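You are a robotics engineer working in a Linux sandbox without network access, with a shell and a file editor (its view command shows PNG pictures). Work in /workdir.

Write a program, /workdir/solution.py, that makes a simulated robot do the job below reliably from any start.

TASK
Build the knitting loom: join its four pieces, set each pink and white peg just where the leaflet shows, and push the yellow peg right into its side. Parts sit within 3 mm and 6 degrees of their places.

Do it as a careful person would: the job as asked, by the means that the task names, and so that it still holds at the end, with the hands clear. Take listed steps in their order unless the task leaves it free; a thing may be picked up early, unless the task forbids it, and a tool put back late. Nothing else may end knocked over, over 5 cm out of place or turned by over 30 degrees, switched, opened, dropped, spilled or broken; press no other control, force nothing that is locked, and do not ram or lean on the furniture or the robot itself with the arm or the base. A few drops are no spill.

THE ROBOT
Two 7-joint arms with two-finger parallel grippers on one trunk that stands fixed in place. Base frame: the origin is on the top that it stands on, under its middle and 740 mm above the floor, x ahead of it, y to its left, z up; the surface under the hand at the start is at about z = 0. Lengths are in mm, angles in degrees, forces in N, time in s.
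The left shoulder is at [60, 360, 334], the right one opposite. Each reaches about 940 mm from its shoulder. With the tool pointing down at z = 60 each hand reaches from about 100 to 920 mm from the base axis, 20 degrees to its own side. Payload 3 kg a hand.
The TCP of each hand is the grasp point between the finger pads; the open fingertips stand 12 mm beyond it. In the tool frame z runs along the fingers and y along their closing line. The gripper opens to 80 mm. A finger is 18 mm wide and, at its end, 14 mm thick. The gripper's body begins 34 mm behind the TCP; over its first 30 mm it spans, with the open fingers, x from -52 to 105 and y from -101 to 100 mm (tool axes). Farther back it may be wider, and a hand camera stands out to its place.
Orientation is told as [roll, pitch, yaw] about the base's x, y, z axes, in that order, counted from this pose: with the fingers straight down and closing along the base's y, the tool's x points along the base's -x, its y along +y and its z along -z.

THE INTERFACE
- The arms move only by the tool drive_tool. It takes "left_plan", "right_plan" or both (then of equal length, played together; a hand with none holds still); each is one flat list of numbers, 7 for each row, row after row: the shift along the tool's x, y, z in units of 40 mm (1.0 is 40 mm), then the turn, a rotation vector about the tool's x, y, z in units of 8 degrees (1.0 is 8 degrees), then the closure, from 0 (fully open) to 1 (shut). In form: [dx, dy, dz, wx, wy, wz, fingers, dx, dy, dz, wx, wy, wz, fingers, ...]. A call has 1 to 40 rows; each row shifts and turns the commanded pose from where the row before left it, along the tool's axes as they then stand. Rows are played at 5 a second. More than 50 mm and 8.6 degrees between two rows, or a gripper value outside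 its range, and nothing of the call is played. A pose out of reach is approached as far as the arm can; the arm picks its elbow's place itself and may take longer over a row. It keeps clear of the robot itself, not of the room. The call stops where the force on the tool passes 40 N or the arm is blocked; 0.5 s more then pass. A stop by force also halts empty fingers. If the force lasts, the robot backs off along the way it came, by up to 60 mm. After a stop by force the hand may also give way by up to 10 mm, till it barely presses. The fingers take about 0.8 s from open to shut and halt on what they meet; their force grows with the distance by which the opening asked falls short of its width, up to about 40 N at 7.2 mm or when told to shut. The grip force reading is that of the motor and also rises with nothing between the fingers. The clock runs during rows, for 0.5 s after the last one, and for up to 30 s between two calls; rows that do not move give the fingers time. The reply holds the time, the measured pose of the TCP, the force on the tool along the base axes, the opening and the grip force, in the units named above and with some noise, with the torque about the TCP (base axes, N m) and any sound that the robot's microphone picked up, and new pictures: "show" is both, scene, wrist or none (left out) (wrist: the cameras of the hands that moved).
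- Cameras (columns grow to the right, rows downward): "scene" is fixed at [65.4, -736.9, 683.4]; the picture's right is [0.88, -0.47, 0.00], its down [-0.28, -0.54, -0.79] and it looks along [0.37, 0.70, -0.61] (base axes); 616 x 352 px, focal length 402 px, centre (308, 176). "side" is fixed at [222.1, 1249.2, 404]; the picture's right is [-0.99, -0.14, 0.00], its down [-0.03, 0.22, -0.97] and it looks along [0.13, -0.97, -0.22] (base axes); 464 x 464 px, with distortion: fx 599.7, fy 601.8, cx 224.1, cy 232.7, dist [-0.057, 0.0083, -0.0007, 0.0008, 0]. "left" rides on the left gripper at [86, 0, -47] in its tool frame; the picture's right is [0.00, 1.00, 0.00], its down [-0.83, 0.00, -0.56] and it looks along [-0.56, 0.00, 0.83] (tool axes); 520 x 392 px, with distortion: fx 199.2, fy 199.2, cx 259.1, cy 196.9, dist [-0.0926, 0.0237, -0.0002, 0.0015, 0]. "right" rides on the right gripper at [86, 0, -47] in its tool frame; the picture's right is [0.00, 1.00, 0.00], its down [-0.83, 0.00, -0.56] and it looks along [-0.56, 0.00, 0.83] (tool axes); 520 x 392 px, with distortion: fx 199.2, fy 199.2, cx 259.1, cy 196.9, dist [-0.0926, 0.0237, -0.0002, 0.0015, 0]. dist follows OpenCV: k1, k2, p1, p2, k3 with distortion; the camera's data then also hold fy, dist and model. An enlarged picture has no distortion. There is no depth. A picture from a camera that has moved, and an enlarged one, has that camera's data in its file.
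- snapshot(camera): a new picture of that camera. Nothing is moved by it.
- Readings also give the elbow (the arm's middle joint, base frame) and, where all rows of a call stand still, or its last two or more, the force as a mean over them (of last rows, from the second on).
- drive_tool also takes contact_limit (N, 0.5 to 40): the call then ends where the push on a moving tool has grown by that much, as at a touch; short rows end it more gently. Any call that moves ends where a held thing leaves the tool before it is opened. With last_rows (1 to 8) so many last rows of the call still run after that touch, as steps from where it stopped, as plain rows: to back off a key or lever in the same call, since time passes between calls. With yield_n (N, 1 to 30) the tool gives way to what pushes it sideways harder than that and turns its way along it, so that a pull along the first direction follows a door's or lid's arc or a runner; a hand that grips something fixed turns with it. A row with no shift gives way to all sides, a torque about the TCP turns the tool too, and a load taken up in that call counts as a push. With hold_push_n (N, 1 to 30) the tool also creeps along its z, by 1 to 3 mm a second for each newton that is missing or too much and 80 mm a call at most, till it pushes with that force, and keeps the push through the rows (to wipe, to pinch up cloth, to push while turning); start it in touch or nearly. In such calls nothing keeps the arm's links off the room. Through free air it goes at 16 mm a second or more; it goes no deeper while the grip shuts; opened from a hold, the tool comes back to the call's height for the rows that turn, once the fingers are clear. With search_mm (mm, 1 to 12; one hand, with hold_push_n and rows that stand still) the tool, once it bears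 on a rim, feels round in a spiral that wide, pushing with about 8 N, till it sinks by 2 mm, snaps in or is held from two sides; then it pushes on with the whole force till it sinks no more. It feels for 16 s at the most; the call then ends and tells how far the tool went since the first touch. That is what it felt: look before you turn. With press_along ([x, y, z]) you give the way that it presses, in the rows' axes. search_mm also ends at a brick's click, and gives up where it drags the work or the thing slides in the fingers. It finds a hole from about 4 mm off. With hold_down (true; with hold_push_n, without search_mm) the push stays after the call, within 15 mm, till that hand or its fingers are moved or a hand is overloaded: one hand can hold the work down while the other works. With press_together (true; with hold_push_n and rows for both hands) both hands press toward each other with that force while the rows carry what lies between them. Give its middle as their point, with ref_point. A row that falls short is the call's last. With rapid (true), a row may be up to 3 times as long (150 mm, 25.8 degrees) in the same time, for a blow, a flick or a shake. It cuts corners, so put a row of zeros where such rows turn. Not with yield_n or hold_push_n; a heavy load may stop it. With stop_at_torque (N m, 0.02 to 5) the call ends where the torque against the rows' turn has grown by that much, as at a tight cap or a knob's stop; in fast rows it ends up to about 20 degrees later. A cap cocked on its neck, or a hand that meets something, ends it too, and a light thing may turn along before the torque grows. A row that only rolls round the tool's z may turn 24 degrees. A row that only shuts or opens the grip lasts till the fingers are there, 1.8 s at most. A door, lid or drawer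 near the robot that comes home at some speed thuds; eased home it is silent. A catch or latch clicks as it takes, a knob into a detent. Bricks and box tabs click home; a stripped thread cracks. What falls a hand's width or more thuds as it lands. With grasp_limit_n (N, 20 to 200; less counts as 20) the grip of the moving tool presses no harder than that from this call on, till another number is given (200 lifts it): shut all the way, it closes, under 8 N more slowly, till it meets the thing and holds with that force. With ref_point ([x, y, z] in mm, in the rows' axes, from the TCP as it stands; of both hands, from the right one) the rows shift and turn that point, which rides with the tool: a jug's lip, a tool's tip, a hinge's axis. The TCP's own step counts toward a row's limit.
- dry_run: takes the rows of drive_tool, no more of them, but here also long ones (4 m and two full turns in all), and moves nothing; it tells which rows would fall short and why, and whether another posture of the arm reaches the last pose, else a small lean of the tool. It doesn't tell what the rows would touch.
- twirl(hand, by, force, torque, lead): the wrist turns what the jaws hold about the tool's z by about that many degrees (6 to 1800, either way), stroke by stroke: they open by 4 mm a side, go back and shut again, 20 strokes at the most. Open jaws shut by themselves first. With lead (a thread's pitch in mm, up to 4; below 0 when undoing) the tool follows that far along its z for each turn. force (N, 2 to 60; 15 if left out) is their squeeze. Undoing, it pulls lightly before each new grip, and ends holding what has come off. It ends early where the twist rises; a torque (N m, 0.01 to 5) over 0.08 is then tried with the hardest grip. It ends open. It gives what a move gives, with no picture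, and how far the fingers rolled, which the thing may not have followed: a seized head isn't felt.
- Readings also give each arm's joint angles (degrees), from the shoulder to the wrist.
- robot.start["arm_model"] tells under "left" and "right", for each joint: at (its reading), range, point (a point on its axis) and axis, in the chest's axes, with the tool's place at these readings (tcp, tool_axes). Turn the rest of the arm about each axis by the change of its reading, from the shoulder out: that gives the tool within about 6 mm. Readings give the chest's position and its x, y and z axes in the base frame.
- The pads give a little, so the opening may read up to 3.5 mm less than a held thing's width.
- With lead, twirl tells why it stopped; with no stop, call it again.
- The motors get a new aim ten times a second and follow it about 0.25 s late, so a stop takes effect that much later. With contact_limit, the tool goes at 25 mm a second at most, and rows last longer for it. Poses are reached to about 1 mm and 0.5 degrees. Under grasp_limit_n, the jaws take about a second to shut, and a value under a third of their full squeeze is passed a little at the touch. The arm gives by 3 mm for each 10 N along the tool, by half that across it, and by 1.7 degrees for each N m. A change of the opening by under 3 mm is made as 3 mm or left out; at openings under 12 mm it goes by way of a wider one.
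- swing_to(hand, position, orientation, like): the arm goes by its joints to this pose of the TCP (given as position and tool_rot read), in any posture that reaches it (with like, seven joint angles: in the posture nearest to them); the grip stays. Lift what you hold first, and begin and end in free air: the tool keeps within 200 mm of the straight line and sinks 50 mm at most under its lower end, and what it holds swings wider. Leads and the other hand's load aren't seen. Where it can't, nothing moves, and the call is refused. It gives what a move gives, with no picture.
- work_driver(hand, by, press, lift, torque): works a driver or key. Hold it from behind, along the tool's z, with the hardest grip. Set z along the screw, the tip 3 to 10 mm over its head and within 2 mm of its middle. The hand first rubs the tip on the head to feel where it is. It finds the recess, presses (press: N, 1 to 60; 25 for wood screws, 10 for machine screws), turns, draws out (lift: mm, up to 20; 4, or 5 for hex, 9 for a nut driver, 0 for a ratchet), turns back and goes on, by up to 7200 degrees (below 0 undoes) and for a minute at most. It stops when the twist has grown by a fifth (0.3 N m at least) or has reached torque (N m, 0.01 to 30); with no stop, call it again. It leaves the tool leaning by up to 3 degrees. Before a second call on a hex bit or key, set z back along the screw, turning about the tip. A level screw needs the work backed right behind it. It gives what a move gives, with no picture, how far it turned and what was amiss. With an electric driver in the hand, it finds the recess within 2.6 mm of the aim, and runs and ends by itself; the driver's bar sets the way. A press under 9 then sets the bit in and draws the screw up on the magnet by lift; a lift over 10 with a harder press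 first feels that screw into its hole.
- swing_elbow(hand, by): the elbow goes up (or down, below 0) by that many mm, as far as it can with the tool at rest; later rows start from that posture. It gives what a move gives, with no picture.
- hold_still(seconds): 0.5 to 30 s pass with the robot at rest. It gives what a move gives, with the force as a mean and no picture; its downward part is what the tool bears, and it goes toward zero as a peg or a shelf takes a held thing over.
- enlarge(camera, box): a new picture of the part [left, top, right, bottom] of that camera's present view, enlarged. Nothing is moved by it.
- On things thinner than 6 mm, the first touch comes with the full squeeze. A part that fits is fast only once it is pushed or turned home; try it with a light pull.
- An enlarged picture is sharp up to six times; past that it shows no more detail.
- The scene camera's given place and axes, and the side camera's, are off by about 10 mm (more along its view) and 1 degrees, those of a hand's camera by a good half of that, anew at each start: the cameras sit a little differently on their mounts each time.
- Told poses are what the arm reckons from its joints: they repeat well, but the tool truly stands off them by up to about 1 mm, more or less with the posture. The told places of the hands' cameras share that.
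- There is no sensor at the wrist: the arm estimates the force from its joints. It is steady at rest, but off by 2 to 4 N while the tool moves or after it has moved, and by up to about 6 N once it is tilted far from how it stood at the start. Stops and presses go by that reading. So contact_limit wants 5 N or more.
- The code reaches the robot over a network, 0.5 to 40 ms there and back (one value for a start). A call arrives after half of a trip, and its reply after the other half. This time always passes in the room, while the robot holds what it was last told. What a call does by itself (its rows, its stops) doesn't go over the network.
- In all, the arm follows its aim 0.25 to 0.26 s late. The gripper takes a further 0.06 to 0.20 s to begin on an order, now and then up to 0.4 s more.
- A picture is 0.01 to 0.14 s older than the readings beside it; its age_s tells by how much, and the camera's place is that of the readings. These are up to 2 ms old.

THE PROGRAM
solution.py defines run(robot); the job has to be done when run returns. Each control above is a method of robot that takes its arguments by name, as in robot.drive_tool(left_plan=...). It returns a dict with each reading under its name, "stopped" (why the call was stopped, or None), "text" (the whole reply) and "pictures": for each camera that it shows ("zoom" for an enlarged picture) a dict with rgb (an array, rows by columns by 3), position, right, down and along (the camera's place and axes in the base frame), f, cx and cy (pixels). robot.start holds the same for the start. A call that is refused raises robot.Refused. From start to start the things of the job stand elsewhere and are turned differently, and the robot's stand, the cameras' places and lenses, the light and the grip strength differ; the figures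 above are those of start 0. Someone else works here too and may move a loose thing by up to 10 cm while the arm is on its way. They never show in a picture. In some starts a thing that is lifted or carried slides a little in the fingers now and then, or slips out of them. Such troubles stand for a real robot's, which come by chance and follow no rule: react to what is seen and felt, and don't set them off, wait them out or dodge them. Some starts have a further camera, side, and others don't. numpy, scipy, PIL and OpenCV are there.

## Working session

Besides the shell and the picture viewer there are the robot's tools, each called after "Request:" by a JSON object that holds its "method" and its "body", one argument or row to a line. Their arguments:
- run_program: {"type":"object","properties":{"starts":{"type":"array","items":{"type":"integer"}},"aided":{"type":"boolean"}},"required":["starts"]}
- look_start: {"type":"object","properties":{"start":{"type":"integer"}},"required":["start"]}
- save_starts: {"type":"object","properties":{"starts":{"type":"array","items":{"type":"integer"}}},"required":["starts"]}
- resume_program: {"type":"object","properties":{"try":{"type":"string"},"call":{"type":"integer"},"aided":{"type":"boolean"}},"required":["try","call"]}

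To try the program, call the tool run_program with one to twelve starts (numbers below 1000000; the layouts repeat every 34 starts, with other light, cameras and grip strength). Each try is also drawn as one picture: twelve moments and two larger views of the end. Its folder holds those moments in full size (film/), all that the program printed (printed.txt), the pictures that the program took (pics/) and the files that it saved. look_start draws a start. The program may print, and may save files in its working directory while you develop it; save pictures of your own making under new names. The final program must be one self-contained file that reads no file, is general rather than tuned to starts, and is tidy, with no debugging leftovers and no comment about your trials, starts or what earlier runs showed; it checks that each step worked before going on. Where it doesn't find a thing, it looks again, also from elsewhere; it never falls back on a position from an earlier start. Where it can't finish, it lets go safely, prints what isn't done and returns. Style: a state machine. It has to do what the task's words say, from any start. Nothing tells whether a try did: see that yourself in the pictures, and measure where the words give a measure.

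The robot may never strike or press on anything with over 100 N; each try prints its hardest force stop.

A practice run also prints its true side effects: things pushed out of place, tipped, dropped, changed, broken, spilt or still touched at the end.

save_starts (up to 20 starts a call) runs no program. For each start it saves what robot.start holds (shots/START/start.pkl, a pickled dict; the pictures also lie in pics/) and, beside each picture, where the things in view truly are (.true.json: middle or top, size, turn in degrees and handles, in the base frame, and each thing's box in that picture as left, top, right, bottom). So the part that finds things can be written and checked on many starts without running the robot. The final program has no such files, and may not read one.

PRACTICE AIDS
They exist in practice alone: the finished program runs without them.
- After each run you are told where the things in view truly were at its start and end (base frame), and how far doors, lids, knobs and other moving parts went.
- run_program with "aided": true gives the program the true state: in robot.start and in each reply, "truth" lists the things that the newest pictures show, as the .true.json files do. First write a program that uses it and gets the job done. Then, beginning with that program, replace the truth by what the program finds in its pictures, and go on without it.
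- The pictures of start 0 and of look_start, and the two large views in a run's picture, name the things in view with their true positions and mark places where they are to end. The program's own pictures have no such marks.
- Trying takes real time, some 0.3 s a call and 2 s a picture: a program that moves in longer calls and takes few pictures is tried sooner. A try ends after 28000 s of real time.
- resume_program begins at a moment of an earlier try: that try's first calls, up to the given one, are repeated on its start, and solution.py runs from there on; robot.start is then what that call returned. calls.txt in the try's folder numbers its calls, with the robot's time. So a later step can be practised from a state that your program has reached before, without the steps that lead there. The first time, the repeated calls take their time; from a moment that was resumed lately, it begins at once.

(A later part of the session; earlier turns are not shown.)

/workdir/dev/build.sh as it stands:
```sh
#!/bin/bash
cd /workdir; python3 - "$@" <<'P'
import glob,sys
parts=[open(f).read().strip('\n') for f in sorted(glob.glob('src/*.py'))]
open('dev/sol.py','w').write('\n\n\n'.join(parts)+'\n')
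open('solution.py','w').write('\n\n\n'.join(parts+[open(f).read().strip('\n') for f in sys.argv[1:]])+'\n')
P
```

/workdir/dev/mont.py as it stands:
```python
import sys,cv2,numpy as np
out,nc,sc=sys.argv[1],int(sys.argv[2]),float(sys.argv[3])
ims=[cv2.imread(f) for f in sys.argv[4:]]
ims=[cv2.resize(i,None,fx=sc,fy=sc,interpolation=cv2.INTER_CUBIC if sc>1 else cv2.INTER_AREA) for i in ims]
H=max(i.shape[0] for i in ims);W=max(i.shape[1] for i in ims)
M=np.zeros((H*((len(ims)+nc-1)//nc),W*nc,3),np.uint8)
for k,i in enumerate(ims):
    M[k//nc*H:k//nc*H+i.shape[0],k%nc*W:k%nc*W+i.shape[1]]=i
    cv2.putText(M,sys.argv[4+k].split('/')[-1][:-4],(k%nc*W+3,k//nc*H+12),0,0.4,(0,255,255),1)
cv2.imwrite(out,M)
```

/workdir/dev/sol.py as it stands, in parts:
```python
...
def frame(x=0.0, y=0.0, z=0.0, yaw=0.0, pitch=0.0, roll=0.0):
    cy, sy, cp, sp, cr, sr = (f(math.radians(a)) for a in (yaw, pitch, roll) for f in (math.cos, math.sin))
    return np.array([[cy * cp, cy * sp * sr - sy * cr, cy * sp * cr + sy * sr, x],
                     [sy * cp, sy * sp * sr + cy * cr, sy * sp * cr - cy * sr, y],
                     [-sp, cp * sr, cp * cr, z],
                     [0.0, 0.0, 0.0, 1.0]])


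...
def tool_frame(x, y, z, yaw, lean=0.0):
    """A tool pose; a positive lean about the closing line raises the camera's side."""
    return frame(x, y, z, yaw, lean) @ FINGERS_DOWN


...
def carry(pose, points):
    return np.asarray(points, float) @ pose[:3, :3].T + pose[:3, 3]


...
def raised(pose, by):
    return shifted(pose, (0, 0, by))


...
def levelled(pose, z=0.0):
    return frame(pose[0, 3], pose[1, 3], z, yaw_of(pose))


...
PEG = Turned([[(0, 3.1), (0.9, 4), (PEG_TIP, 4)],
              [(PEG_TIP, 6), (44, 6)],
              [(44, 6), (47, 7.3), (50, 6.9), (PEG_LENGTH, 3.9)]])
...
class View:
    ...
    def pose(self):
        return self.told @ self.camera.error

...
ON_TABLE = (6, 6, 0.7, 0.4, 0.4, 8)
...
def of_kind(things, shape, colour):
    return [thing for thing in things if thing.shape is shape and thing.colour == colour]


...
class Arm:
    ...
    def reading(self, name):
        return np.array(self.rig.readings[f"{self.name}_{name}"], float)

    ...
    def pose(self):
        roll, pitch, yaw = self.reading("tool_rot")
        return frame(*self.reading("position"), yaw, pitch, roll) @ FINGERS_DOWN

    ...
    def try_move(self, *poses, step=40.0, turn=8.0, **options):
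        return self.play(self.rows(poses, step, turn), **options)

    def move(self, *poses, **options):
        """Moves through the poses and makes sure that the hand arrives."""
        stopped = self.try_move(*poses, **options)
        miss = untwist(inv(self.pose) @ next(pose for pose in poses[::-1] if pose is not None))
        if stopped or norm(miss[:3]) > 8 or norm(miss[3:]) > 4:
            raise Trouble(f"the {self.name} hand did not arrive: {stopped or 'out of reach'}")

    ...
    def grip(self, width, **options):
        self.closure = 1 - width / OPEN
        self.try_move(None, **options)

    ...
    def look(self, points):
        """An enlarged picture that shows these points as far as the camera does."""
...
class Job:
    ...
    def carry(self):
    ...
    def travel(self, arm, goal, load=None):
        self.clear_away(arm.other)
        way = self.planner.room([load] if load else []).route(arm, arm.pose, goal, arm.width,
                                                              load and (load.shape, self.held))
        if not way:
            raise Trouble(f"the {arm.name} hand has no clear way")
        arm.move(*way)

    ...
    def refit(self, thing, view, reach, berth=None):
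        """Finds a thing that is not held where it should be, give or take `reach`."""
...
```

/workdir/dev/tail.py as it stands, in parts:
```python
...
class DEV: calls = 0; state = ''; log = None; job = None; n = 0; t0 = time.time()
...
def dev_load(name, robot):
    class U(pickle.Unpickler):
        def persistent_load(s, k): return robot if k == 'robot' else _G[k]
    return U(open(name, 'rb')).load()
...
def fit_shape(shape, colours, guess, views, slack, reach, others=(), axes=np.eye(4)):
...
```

Request:
{"method": "resume_program", "body": {
  "try": "021_start4",
  "call": 551
}}

```text
start 4: the program ran to its end; ended at 660 s after 8 calls; force stops 0; side effects: knit peg pink is still touched; picture: runs/023_start4/film.png
truly, at the start (base frame, mm): knitting loom bar middle [187.0, -614.0, 11.0], turned 130.0 degrees; knitting loom bar middle [365.0, -541.0, 11.0], turned -15.0 degrees; knitting loom bend middle [345.0, -335.0, 11.0], turned -142.0 degrees; knitting loom bend middle [354.0, -676.0, 11.0], turned 7.0 degrees; loom peg middle [114.0, -220.0, 26.0], turned 128.0 degrees; loom peg middle [288.0, -180.0, 36.0], turned -103.0 degrees; loom peg middle [341.0, -147.0, 36.0], turned -103.0 degrees; loom peg middle [330.0, -190.0, 36.0], turned -103.0 degrees; loom peg middle [383.0, -157.0, 36.0], turned -103.0 degrees; loom peg middle [373.0, -200.0, 36.0], turned -103.0 degrees; loom peg middle [426.0, -168.0, 36.0], turned -103.0 degrees; loom peg middle [283.0, -843.0, 36.0], turned -78.0 degrees; loom peg middle [159.0, -793.0, 26.0], turned -92.0 degrees; loom peg middle [326.0, -834.0, 36.0], turned -78.0 degrees; loom peg middle [336.0, -877.0, 36.0], turned -78.0 degrees; loom peg middle [369.0, -825.0, 36.0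], turned -78.0 degrees
truly, at the end (base frame, mm): knitting loom bar middle [367.0, 65.0, 11.0], turned -72.0 degrees; knitting loom bar middle [463.0, 95.0, 11.0], turned 108.0 degrees; knitting loom bend middle [442.0, -6.0, 11.0], turned -73.0 degrees; knitting loom bend middle [388.0, 166.0, 11.0], turned 107.0 degrees; loom peg middle [114.0, -220.0, 26.0], turned 128.0 degrees; loom peg middle [287.0, -180.0, 36.0], turned -103.0 degrees; loom peg middle [340.0, -147.0, 36.0], turned -103.0 degrees; loom peg middle [330.0, -190.0, 36.0], turned -103.0 degrees; loom peg middle [365.0, 173.0, 34.0], turned -49.0 degrees; loom peg middle [373.0, -200.0, 36.0], turned -103.0 degrees; loom peg middle [426.0, -168.0, 36.0], turned -103.0 degrees; loom peg middle [283.0, -843.0, 36.0], turned -78.0 degrees; loom peg middle [159.0, -793.0, 26.0], turned -92.0 degrees; loom peg middle [326.0, -834.0, 36.0], turned -78.0 degrees; loom peg middle [336.0, -877.0, 36.0], turned -78.0 degrees; loom peg middle [369.0, -825.0, 36.0], turned -78.0 degrees
open 654.4 [371.3, 172.5, 46.0] [0.7, -3.6, 4.8] 24.1 0.0 None None
shut 655.4 [371.2, 172.7, 46.1] [0.3, -1.9, 5.5] 11.3 23.0 None None
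up1 656.1 [371.2, 172.5, 46.1] [0.3, -2.5, 2.9] 11.3 22.7 None None
open 657.2 [371.3, 172.4, 46.1] [0.8, -2.7, 2.2] 24.1 0.0 None None
twist 658.0 [371.3, 172.3, 46.0] [0.5, -3.9, 2.5] 24.1 0.1 None None
twist 658.7 [371.4, 172.6, 46.3] [-0.1, -1.5, 1.0] 24.4 0.1 None None
twist 659.5 [371.7, 172.3, 46.1] [0.3, -2.8, 0.7] 24.4 0.1 None None
down 660.2 [371.7, 172.7, 46.0] [-0.1, -3.7, 5.0] 24.4 0.0 None None
```

```bash
cd /workdir/runs/023_start4 && cat printed.txt; python3 ../../dev/mont.py /workdir/pics/m.png 4 0.9 $(ls pics/*right.png | tail -8)
```

```text
open 654.4 [371.3, 172.5, 46.0] [0.7, -3.6, 4.8] 24.1 0.0 None None
shut 655.4 [371.2, 172.7, 46.1] [0.3, -1.9, 5.5] 11.3 23.0 None None
up1 656.1 [371.2, 172.5, 46.1] [0.3, -2.5, 2.9] 11.3 22.7 None None
open 657.2 [371.3, 172.4, 46.1] [0.8, -2.7, 2.2] 24.1 0.0 None None
twist 658.0 [371.3, 172.3, 46.0] [0.5, -3.9, 2.5] 24.1 0.1 None None
twist 658.7 [371.4, 172.6, 46.3] [-0.1, -1.5, 1.0] 24.4 0.1 None None
twist 659.5 [371.7, 172.3, 46.1] [0.3, -2.8, 0.7] 24.4 0.1 None None
down 660.2 [371.7, 172.7, 46.0] [-0.1, -3.7, 5.0] 24.4 0.0 None None
```

View /workdir/pics/m.png

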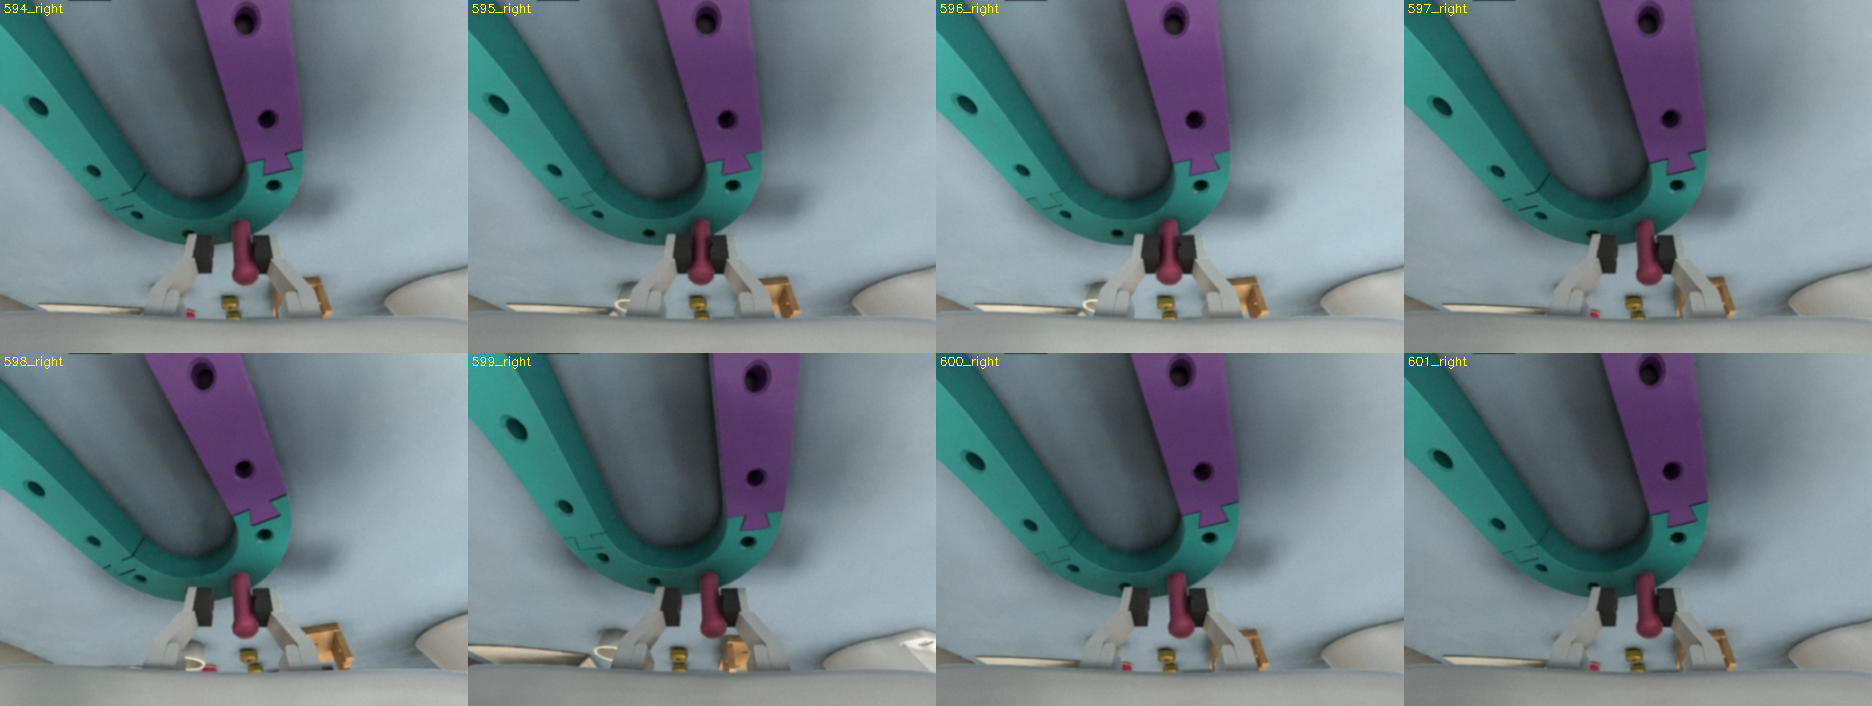

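```bash
cd /workdir && cat > dev/y2.py <<'E'
def run(robot):
    DEV.log = open('log.txt', 'w'); DEV.state='x'
    job, DEV.calls, state = dev_load('/workdir/runs/021_start4/st0053_choose.pkl', robot); job.rig.readings.update(robot.start)
    arm = job.rig.arms[0]
    peg = min(of_kind(job.things, PEG, 'white'), key=lambda p: p.pose[0,3])
    peg.pose = frame(*peg.pose[:3,3], -70)
    arm.grip(24); job.travel(arm, peg.pose @ tool_frame(0,0,110,0)); job.refit(peg, arm.look(peg.bounds), 6)
    for x, z in [(5.5,36),(-5.5,36),(4,36),(-4,36),(3,36),(2,36),(1,36),(-1,36),(-2,36),(-3,36),(0,34),(0,36),(4.5,38),(4.5,40),(0,38),(0,39),(0,40),(0,41)]:
        p = levelled(peg.pose)
        arm.move(arm.drift @ p @ tool_frame(x,0,z,0), step=15); job.refit(peg, arm.look(peg.bounds), 4); p = levelled(peg.pose)
        arm.move(arm.drift @ p @ tool_frame(x,0,z,0), step=3)
        arm.grip(0); w = arm.width; f = arm.reading('grasp_force')
        v = arm.look(peg.bounds); job.refit(peg, v, 4); a = carry(inv(v.tool), carry(peg.pose,[0,0,30]))
        arm.move(raised(arm.pose, 3)); arm.try_move(raised(arm.pose, -3.7), step=2); w2 = arm.width
        arm.grip(24); v = arm.look(peg.bounds)
        fit = fit_shape(PEG, ['white'], peg.pose, [v], ON_TABLE, 9); peg.pose = fit.pose
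        print(x, z, 'w', w, w2, f, 'gripped', a, 'open', carry(inv(v.tool), carry(peg.pose,[0,0,30])), round(fit.quality,2))
E
bash dev/build.sh dev/tail.py dev/y2.py
```

```text
(no output)
```

Request:
{"method": "resume_program", "body": {
  "try": "021_start4",
  "call": 53
}}

```text
start 4: the program crashed; ended at 45 s after 14 calls; force stops 0; side effects: none; picture: runs/024_start4/film.png
truly, at the start (base frame, mm): knitting loom bar middle [187.0, -614.0, 11.0], turned 130.0 degrees; knitting loom bar middle [365.0, -541.0, 11.0], turned -15.0 degrees; knitting loom bend middle [345.0, -335.0, 11.0], turned -142.0 degrees; knitting loom bend middle [354.0, -676.0, 11.0], turned 7.0 degrees; loom peg middle [114.0, -220.0, 26.0], turned 128.0 degrees; loom peg middle [288.0, -180.0, 36.0], turned -103.0 degrees; loom peg middle [341.0, -147.0, 36.0], turned -103.0 degrees; loom peg middle [330.0, -190.0, 36.0], turned -103.0 degrees; loom peg middle [383.0, -157.0, 36.0], turned -103.0 degrees; loom peg middle [373.0, -200.0, 36.0], turned -103.0 degrees; loom peg middle [426.0, -168.0, 36.0], turned -103.0 degrees; loom peg middle [283.0, -843.0, 36.0], turned -78.0 degrees; loom peg middle [159.0, -793.0, 26.0], turned -92.0 degrees; loom peg middle [326.0, -834.0, 36.0], turned -78.0 degrees; loom peg middle [336.0, -877.0, 36.0], turned -78.0 degrees; loom peg middle [369.0, -825.0, 36.0], turned -78.0 degrees
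truly, at the end (base frame, mm): knitting loom bar middle [187.0, -614.0, 11.0], turned 130.0 degrees; knitting loom bar middle [365.0, -541.0, 11.0], turned -15.0 degrees; knitting loom bend middle [345.0, -335.0, 11.0], turned -142.0 degrees; knitting loom bend middle [354.0, -676.0, 11.0], turned 7.0 degrees; loom peg middle [114.0, -220.0, 26.0], turned 128.0 degrees; loom peg middle [288.0, -180.0, 36.0], turned -103.0 degrees; loom peg middle [341.0, -147.0, 36.0], turned -103.0 degrees; loom peg middle [330.0, -190.0, 36.0], turned -103.0 degrees; loom peg middle [383.0, -157.0, 36.0], turned -103.0 degrees; loom peg middle [373.0, -200.0, 36.0], turned -103.0 degrees; loom peg middle [426.0, -168.0, 36.0], turned -103.0 degrees; loom peg middle [283.0, -843.0, 36.0], turned -78.0 degrees; loom peg middle [159.0, -793.0, 26.0], turned -92.0 degrees; loom peg middle [326.0, -834.0, 36.0], turned -78.0 degrees; loom peg middle [336.0, -877.0, 36.0], turned -78.0 degrees; loom peg middle [369.0, -825.0, 36.0], turned -78.0 degrees
5.5 36 w 11.3 11.3 22.8 gripped [ 5.48 -0.01  6.09] open [ 5.3  -0.03  6.1 ] 0.96
Traceback (most recent call last):
  File "solution.py", line 2135, in run
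    arm.move(arm.drift @ p @ tool_frame(x,0,z,0), step=15); job.refit(peg, arm.look(peg.bounds), 4); p = levelled(peg.pose)
                                                            ~~~~~~~~~^^^^^^^^^^^^^^^^^^^^^^^^^^^^^^
  File "solution.py", line 1993, in refit
    raise Trouble(f"the {thing.name} is not where it was")
<run_path>.Trouble: the white peg is not where it was
```

```bash
cd /workdir/runs/024_start4 && cat log.txt; python3 ../../dev/mont.py /workdir/pics/m.png 3 0.75 d0*.jpg
```

```text
      fit 56 T white r 6 q 0.87 n 107 [-0.09  0.34  0.26] [-0.19  0.03 -6.26]
      fit 58 T white r 4 q 0.98 n 132 [ 0.4  -0.29 -0.98] [-0.07  0.22  5.1 ]
      fit 61 T white r 4 q 0.99 n 83 [0.01 0.15 0.12] [-0.17 -0.05 -2.55]
      fit 65 T white r 9 q 0.96 n 134 [ 0.23 -0.14 -0.23] [0.25 0.05 8.27]
      fit 67 T white r 4 q 0.51 n 138 [-0.25  0.16  0.16] [ 0.04 -0.03 -5.27]
```

View /workdir/pics/m.png

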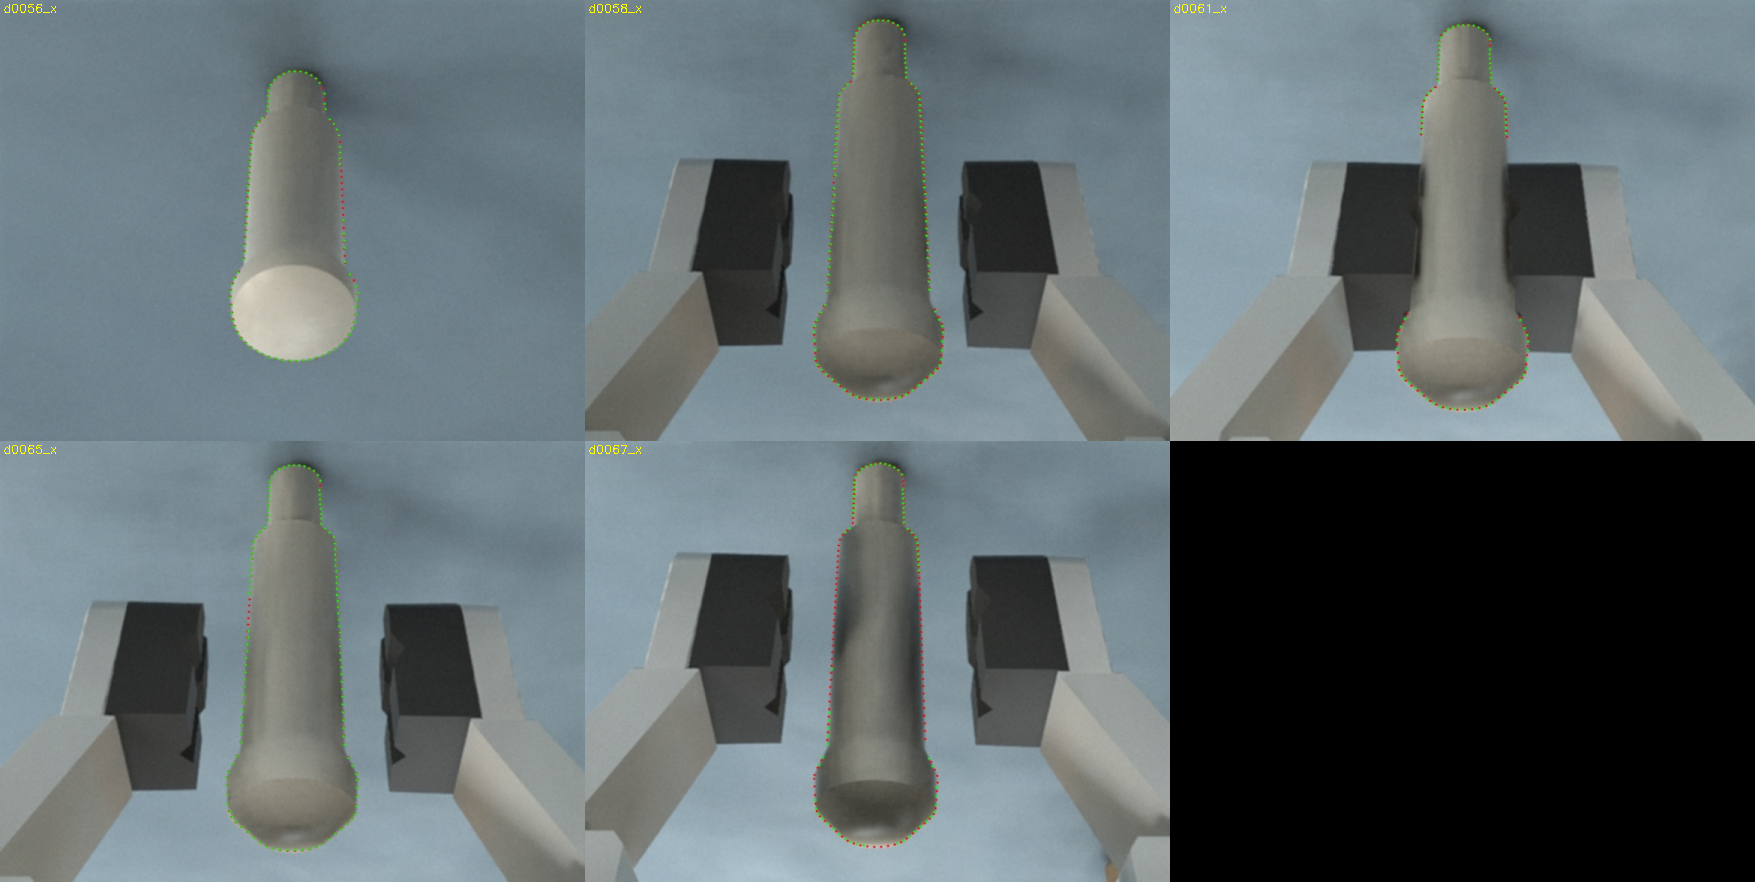

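```bash
cd /workdir && wc -l src/*.py dev/*.py
```

```text
   111 src/00_head.py
   241 src/10_shapes.py
   267 src/20_vision.py
   326 src/30_finding.py
   172 src/40_arms.py
    85 src/50_world.py
   120 src/55_loom.py
   257 src/60_planning.py
   446 src/70_job.py
     9 dev/data.py
    48 dev/dbg.py
    42 dev/explib.py
     5 dev/fix4.py
    83 dev/geo.py
    49 dev/h.py
    10 dev/mont.py
  2041 dev/sol.py
    38 dev/t_bev.py
    59 dev/t_cal.py
    25 dev/t_clut.py
    20 dev/t_col.py
    14 dev/t_col2.py
    21 dev/t_find.py
    13 dev/t_join.py
    21 dev/t_leaf.py
    27 dev/t_lens.py
    22 dev/t_pad.py
    23 dev/t_pad2.py
    23 dev/t_peg.py
    14 dev/t_plan.py
    22 dev/t_planner.py
    18 dev/t_rack.py
    19 dev/t_side.py
    10 dev/t_v.py
    18 dev/t_yel.py
    13 dev/t_yel2.py
    80 dev/tail.py
    23 dev/x1.py
    21 dev/x2.py
    28 dev/x3.py
    29 dev/x4.py
    27 dev/x5.py
    31 dev/x6.py
    22 dev/x7.py
     6 dev/y1.py
    17 dev/y2.py
  5016 total
```

```bash
cd /workdir && cat src/00_head.py src/10_shapes.py
```

```text
"""Builds the knitting loom with two arms.  Lengths are in mm, angles in degrees, forces in N.

The hand cameras map the table and are calibrated on the fingers and the pieces.  A state machine then
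lays the purple bar on a free spot, lowers the two bends and the teal bar onto their dovetails, sets the
pink and the white pegs and pushes the yellow peg in.  Every step is aimed and checked by camera.
"""
import itertools
import math
from collections import Counter
from dataclasses import dataclass, field, replace
from enum import Enum, auto
from functools import cached_property

import cv2
import numpy as np
from numpy.linalg import inv
from scipy.optimize import least_squares
from scipy.spatial import cKDTree
from scipy.spatial.transform import Rotation


# ---------------------------------------------------------------- poses (4 x 4 matrices)

def frame(x=0.0, y=0.0, z=0.0, yaw=0.0, pitch=0.0, roll=0.0):
    cy, sy, cp, sp, cr, sr = (f(math.radians(a)) for a in (yaw, pitch, roll) for f in (math.cos, math.sin))
    return np.array([[cy * cp, cy * sp * sr - sy * cr, cy * sp * cr + sy * sr, x],
                     [sy * cp, sy * sp * sr + cy * cr, sy * sp * cr - cy * sr, y],
                     [-sp, cp * sr, cp * cr, z],
                     [0.0, 0.0, 0.0, 1.0]])


FINGERS_DOWN = frame(pitch=180)


def tool_frame(x, y, z, yaw, lean=0.0):
    """A tool pose; a positive lean about the closing line raises the camera's side."""
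    return frame(x, y, z, yaw, lean) @ FINGERS_DOWN


def twist(six):
    """The pose made of a shift and a rotation vector."""
    pose = np.eye(4)
    pose[:3, :3] = cv2.Rodrigues(np.radians(np.asarray(six[3:], float)))[0]
    pose[:3, 3] = six[:3]
    return pose


def untwist(pose):
    return np.r_[pose[:3, 3], Rotation.from_matrix(pose[:3, :3]).as_rotvec(degrees=True)]


def carry(pose, points):
    return np.asarray(points, float) @ pose[:3, :3].T + pose[:3, 3]


def shifted(pose, by):
    moved = pose.copy()
    moved[:3, 3] += by
    return moved


def raised(pose, by):
    return shifted(pose, (0, 0, by))


def heading(vector):
    return math.degrees(math.atan2(vector[1], vector[0]))


def yaw_of(pose):
    return heading(pose[:2, 0])


def wrap(angle):
    return (angle + 180) % 360 - 180


def norm(vector):
    return float(np.linalg.norm(vector))


def angle_between(a, b):
    return math.degrees(math.atan2(norm(np.cross(a, b)), np.dot(a, b)))


def apart(a, b):
    """The horizontal distance between two poses."""
    return norm(a[:2, 3] - b[:2, 3])


def levelled(pose, z=0.0):
    return frame(pose[0, 3], pose[1, 3], z, yaw_of(pose))


def cube(middle, half):
    return box_corners([(-half, half)] * 3) + middle


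def box_corners(box):
    return np.array(list(itertools.product(*box)), float)


def box_distance(points, boxes):
    """Signed distances (points by boxes) to boxes given as ((x0, x1), (y0, y1), (z0, z1))."""
    boxes = np.asarray(boxes, float)
    beyond = np.abs(points[:, None] - boxes.mean(2)) - (boxes[:, :, 1] - boxes[:, :, 0]) / 2
    return np.sqrt((np.maximum(beyond, 0) ** 2).sum(2)) + np.minimum(beyond.max(2), 0)


def ramp(value, zero, one):
    return np.clip((value - zero) / (one - zero), 0, 1)
# ---------------------------------------------------------------- the parts

HEIGHT = 22.0
BEVEL = 0.6
PEG_LENGTH = 52.5
PEG_TIP = 14.0


@dataclass
class Contour:
    """Points on the edges that a camera sees, in the shape's own frame."""
    points: np.ndarray
    tangents: np.ndarray
    outward: np.ndarray
    kinds: np.ndarray

    SKYLINE, CREASE, HOLE = range(3)

    def select(self, keep):
        return Contour(self.points[keep], self.tangents[keep], self.outward[keep], self.kinds[keep])


class Prism:
    """A flat part: an anticlockwise outline drawn up from z = 0, with chamfered holes."""
    CELL = 0.25
    REACH = 91

    def __init__(self, outline, holes=(), height=HEIGHT, all_drilled=True):
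        self.outline = np.array(outline, float)
        self.holes = np.array(holes if all_drilled else (), float).reshape(-1, 2)
        self.peg_seats = [frame(x, y, height - PEG_TIP) for x, y in holes]
        self.height = height
        self.box = (*zip(self.outline.min(0), self.outline.max(0)), (0, height))
        self.middle = np.mean(self.box, 1)
        self.bounds = np.vstack([np.c_[self.outline, np.full(len(self.outline), z)] for z in (0, height)])
        self.rim, self.along = self._walk_round()
        self.mask = np.zeros((int(2 * self.REACH / self.CELL),) * 2, np.uint8)
        cv2.fillPoly(self.mask, [np.int32(np.round((self.outline + self.REACH) / self.CELL))], 1)
        self.mask = cv2.erode(self.mask, np.ones((3, 3)))
        grid = np.mgrid[-self.REACH:self.REACH:7, -self.REACH:self.REACH:7].reshape(2, -1).T
        self.face = grid[self.covers(grid)].astype(float)
        plan = np.vstack([self.face, self.rim[::2]])
        self.balls = np.vstack([np.c_[plan, np.full(len(plan), height), np.zeros(len(plan))],
                                np.c_[self.rim[::2], np.tile([height / 2, 0], (len(self.rim[::2]), 1))]])

    def _walk_round(self):
        points, tangents = [], []
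        for a, b in zip(self.outline, np.roll(self.outline, -1, 0)):
            length = norm(b - a)
            steps = [length / 2] if length < 4 else np.linspace(1.2, length - 1.2, round(length / 2.2))
            points += [a + (b - a) * s / length for s in steps]
            tangents += [(b - a) / length] * len(steps)
        return np.array(points), np.array(tangents)

    def covers(self, points):
        cells = np.clip(np.round((points[..., :2] + self.REACH) / self.CELL).astype(int), 0, len(self.mask) - 1)
        return self.mask[cells[..., 1], cells[..., 0]] > 0

    def hides(self, points, eye):
        """Which points lie behind this part as seen from the eye."""
        levels = np.linspace(0.5, self.height, 8)
        share = (levels - points[:, 2:]) / np.maximum(eye[2] - points[:, 2:], 1e-6)
        crossings = points[:, None] + share[..., None] * (eye - points)[:, None]
        return (self.covers(crossings) & (share > 0.004) & (share < 1)).any(1)

    def contour(self, eye):
        count = len(self.rim)
        tangents = np.c_[self.along, np.zeros(count)]
        outward = np.cross(tangents, [0, 0, 1])
        top, foot = (np.c_[self.rim, np.full(count, z)] for z in (self.height, BEVEL))
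        facing = ((eye - top) * outward).sum(1) / np.linalg.norm(eye - top, axis=1)
        wall = facing > 0.06
        top[wall, 2] -= BEVEL / 3
        sharp = wall | (facing < 0.005)
        seen = wall & ~self.hides(foot, eye)
        points = [top[sharp], foot[seen]]
        directions = [tangents[sharp], tangents[seen]]
        kinds = [np.where(wall[sharp], Contour.CREASE, Contour.SKYLINE), np.full(seen.sum(), Contour.SKYLINE)]
        for hole in self.holes:
            bore = bore_contour(np.r_[hole, self.height], eye)
            points.append(bore.points)
            directions.append(bore.tangents)
            kinds.append(bore.kinds)
        directions = np.vstack(directions)
        return Contour(np.vstack(points), directions, np.cross(directions, [0, 0, 1]), np.concatenate(kinds))


def bore_contour(mouth, eye, count=20):
    """The lower edge of the chamfer of an upright hole, as far as the rim leaves it in sight."""
    turn = np.arange(count) * 2 * np.pi / count
    radial = np.c_[np.cos(turn), np.sin(turn), np.zeros(count)]
    points = mouth + 4.1 * radial - [0, 0, 1]
    sight = eye - points
    seen = (sight * radial).sum(1) < 1.05 * sight[:, 2]
    return Contour(points, np.cross(radial, [0, 0, 1]), -radial, np.full(count, Contour.HOLE)).select(seen)


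class Turned:
    """A round part along z, tip at the origin, made of convex sections given as (z, radius) lists."""

    def __init__(self, sections):
        turn = np.arange(48) * 2 * np.pi / 48
        self.sections = [np.vstack([np.c_[r * np.cos(turn), r * np.sin(turn), np.full(48, z)] for z, r in section])
                         for section in sections]
        self.profile = np.array([ring for section in sections for ring in section], float)
        widest, length = self.profile[:, 1].max(), self.profile[:, 0].max()
        self.box = ((-widest, widest), (-widest, widest), (0, length))
        self.middle = np.mean(self.box, 1)
        self.bounds = np.vstack(self.sections)[::4]
        self.balls = np.array([[0, 0, z, r] for z, r in
                               [(4, 4.5), (9, 4.5), (16, 6.3), (23, 6.3), (30, 6.3), (37, 6.3), (length - 6.5, 7.8)]])

    def radius(self, z):
        return np.interp(z, self.profile[:, 0] + np.arange(len(self.profile)) * 1e-6, self.profile[:, 1], 0, 0)

    def hides(self, points, eye):
        sight = eye - points
        share = np.clip(-(points[:, :2] * sight[:, :2]).sum(1) / ((sight[:, :2] ** 2).sum(1) + 1e-9), 0, 1)
        length = np.linalg.norm(sight, axis=1, keepdims=True)
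        near = points[:, None] + (share[:, None] + np.linspace(-12, 12, 9) / length)[..., None] * sight[:, None]
        radius = self.radius(near[..., 2])
        return ((radius > 0) & (np.hypot(near[..., 0], near[..., 1]) < radius + 0.6)).any(1) & (share > 0)

    def contour(self, eye):
        ahead = (self.middle - eye) / norm(self.middle - eye)
        across = np.cross(ahead, [0.01, 0.007, 1])
        across /= norm(across)
        axes = np.c_[across, np.cross(ahead, across)]

        def flatten(points):
            return np.float32(1000 * ((points - eye) @ axes) / ((points - eye) @ ahead)[:, None])

        hulls = [section[cv2.convexHull(flatten(section), returnPoints=False)[:, 0]] for section in self.sections]
        outlines = [flatten(hull) for hull in hulls]
        points, tangents, outward = [], [], []
        for index, hull in enumerate(hulls):
            loop = np.vstack([hull, hull[:1]])
            run = np.r_[0, np.cumsum(np.linalg.norm(np.diff(loop, axis=0) @ axes, axis=1))]
            marks = np.arange(0.3, run[-1], 0.8)
            here = np.column_stack([np.interp(marks, run, loop[:, k]) for k in range(3)])
            along = np.diff(loop, axis=0)[np.searchsorted(run, marks, side="right") - 1]
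            along /= np.linalg.norm(along, axis=1, keepdims=True)
            out = np.cross(along, ahead)
            out *= np.sign((out * (here - hull.mean(0))).sum(1))[:, None]
            free = np.all([outside(flatten(here), other) > 2 for k, other in enumerate(outlines) if k != index], axis=0)
            points.append(here[free])
            tangents.append(along[free])
            outward.append(out[free])
        points = np.vstack(points)
        return Contour(points, np.vstack(tangents), np.vstack(outward), np.full(len(points), Contour.SKYLINE))


def outside(points, hull):
    """How far points lie outside a convex polygon that runs anticlockwise."""
    normals = (np.roll(hull, -1, 0) - hull)[:, ::-1] * [1, -1]
    normals = normals / (np.linalg.norm(normals, axis=1, keepdims=True) + 1e-9)
    return (points @ normals.T - (hull * normals).sum(1)).max(1)


def arc(radius, first, last, count, x=0.0):
    return [(x + radius * math.cos(a), radius * math.sin(a)) for a in np.radians(np.linspace(first, last, count))]


def bar_outline():
    end = [(56.9, -15), (56.9, -4.95), (66.9, -7.9), (66.9, 7.9), (56.9, 4.95), (56.9, 15)]
    return end + [(-x, -y) for x, y in end]


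def bend_outline():
    def socket(y):
        return [(0.2, y + 5.35), (10.3, y + 8.4), (10.3, y - 8.4), (0.2, y - 5.35)]
    return arc(64.9, -89.82, 89.82, 61) + socket(50) + arc(35.1, 89.67, -89.67, 37) + socket(-50)


def rectangle(length, width):
    return [(length / 2, -width / 2), (length / 2, width / 2), (-length / 2, width / 2), (-length / 2, -width / 2)]


BAR = Prism(bar_outline(), [(-38, 0), (0, 0), (38, 0)])
BEND = Prism(bend_outline(), arc(50, -67.5, 67.5, 4))
RACK = Prism(rectangle(169.6, 79.5), list(itertools.product((-66, -22, 22, 66), (-22, 22))), 24.0, all_drilled=False)
CRADLE = Prism(rectangle(46, 46), height=16.0)
PEG = Turned([[(0, 3.1), (0.9, 4), (PEG_TIP, 4)],
              [(PEG_TIP, 6), (44, 6)],
              [(44, 6), (47, 7.3), (50, 6.9), (PEG_LENGTH, 3.9)]])
SIDE_HOLE = frame(19, -15, 11, yaw=-90, pitch=90)


@dataclass(eq=False)
class Thing:
    shape: object
    colour: str
    pose: np.ndarray

    @property
    def place(self):
        return carry(self.pose, self.shape.middle)

    @property
    def bounds(self):
        return carry(self.pose, self.shape.bounds)

    @property
    def upright(self):
        return self.pose[2, 2] > 0.9

    @property
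    def name(self):
        return f"{self.colour} {'peg' if self.shape is PEG else 'bend' if self.shape is BEND else 'bar'}"

    def balls(self):
        """Balls (x, y, z, radius) that stand for the thing in checks for clearance."""
        return np.c_[carry(self.pose, self.shape.balls[:, :3]), self.shape.balls[:, 3]]


def hidden(points, eye, things):
    """Which points lie behind one of the things."""
    behind = np.zeros(len(points), bool)
    for thing in things:
        back = inv(thing.pose)
        behind[~behind] = thing.shape.hides(carry(back, points[~behind]), carry(back, eye))
    return behind


class Group:
    """Things taken as one rigid shape, whose frame is the base's."""

    def __init__(self, things):
        self.things = things
        self.bounds = np.vstack([thing.bounds for thing in things])
        self.middle = self.bounds.mean(0)

    def contour(self, eye):
        parts = []
        for thing in self.things:
            own = thing.shape.contour(carry(inv(thing.pose), eye))
            others = [other for other in self.things if other is not thing]
            own = own.select(~hidden(carry(thing.pose, own.points), eye, others))
            turn = thing.pose[:3, :3].T
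            parts.append((carry(thing.pose, own.points), own.tangents @ turn, own.outward @ turn, own.kinds))
        return Contour(*map(np.concatenate, zip(*parts)))
```

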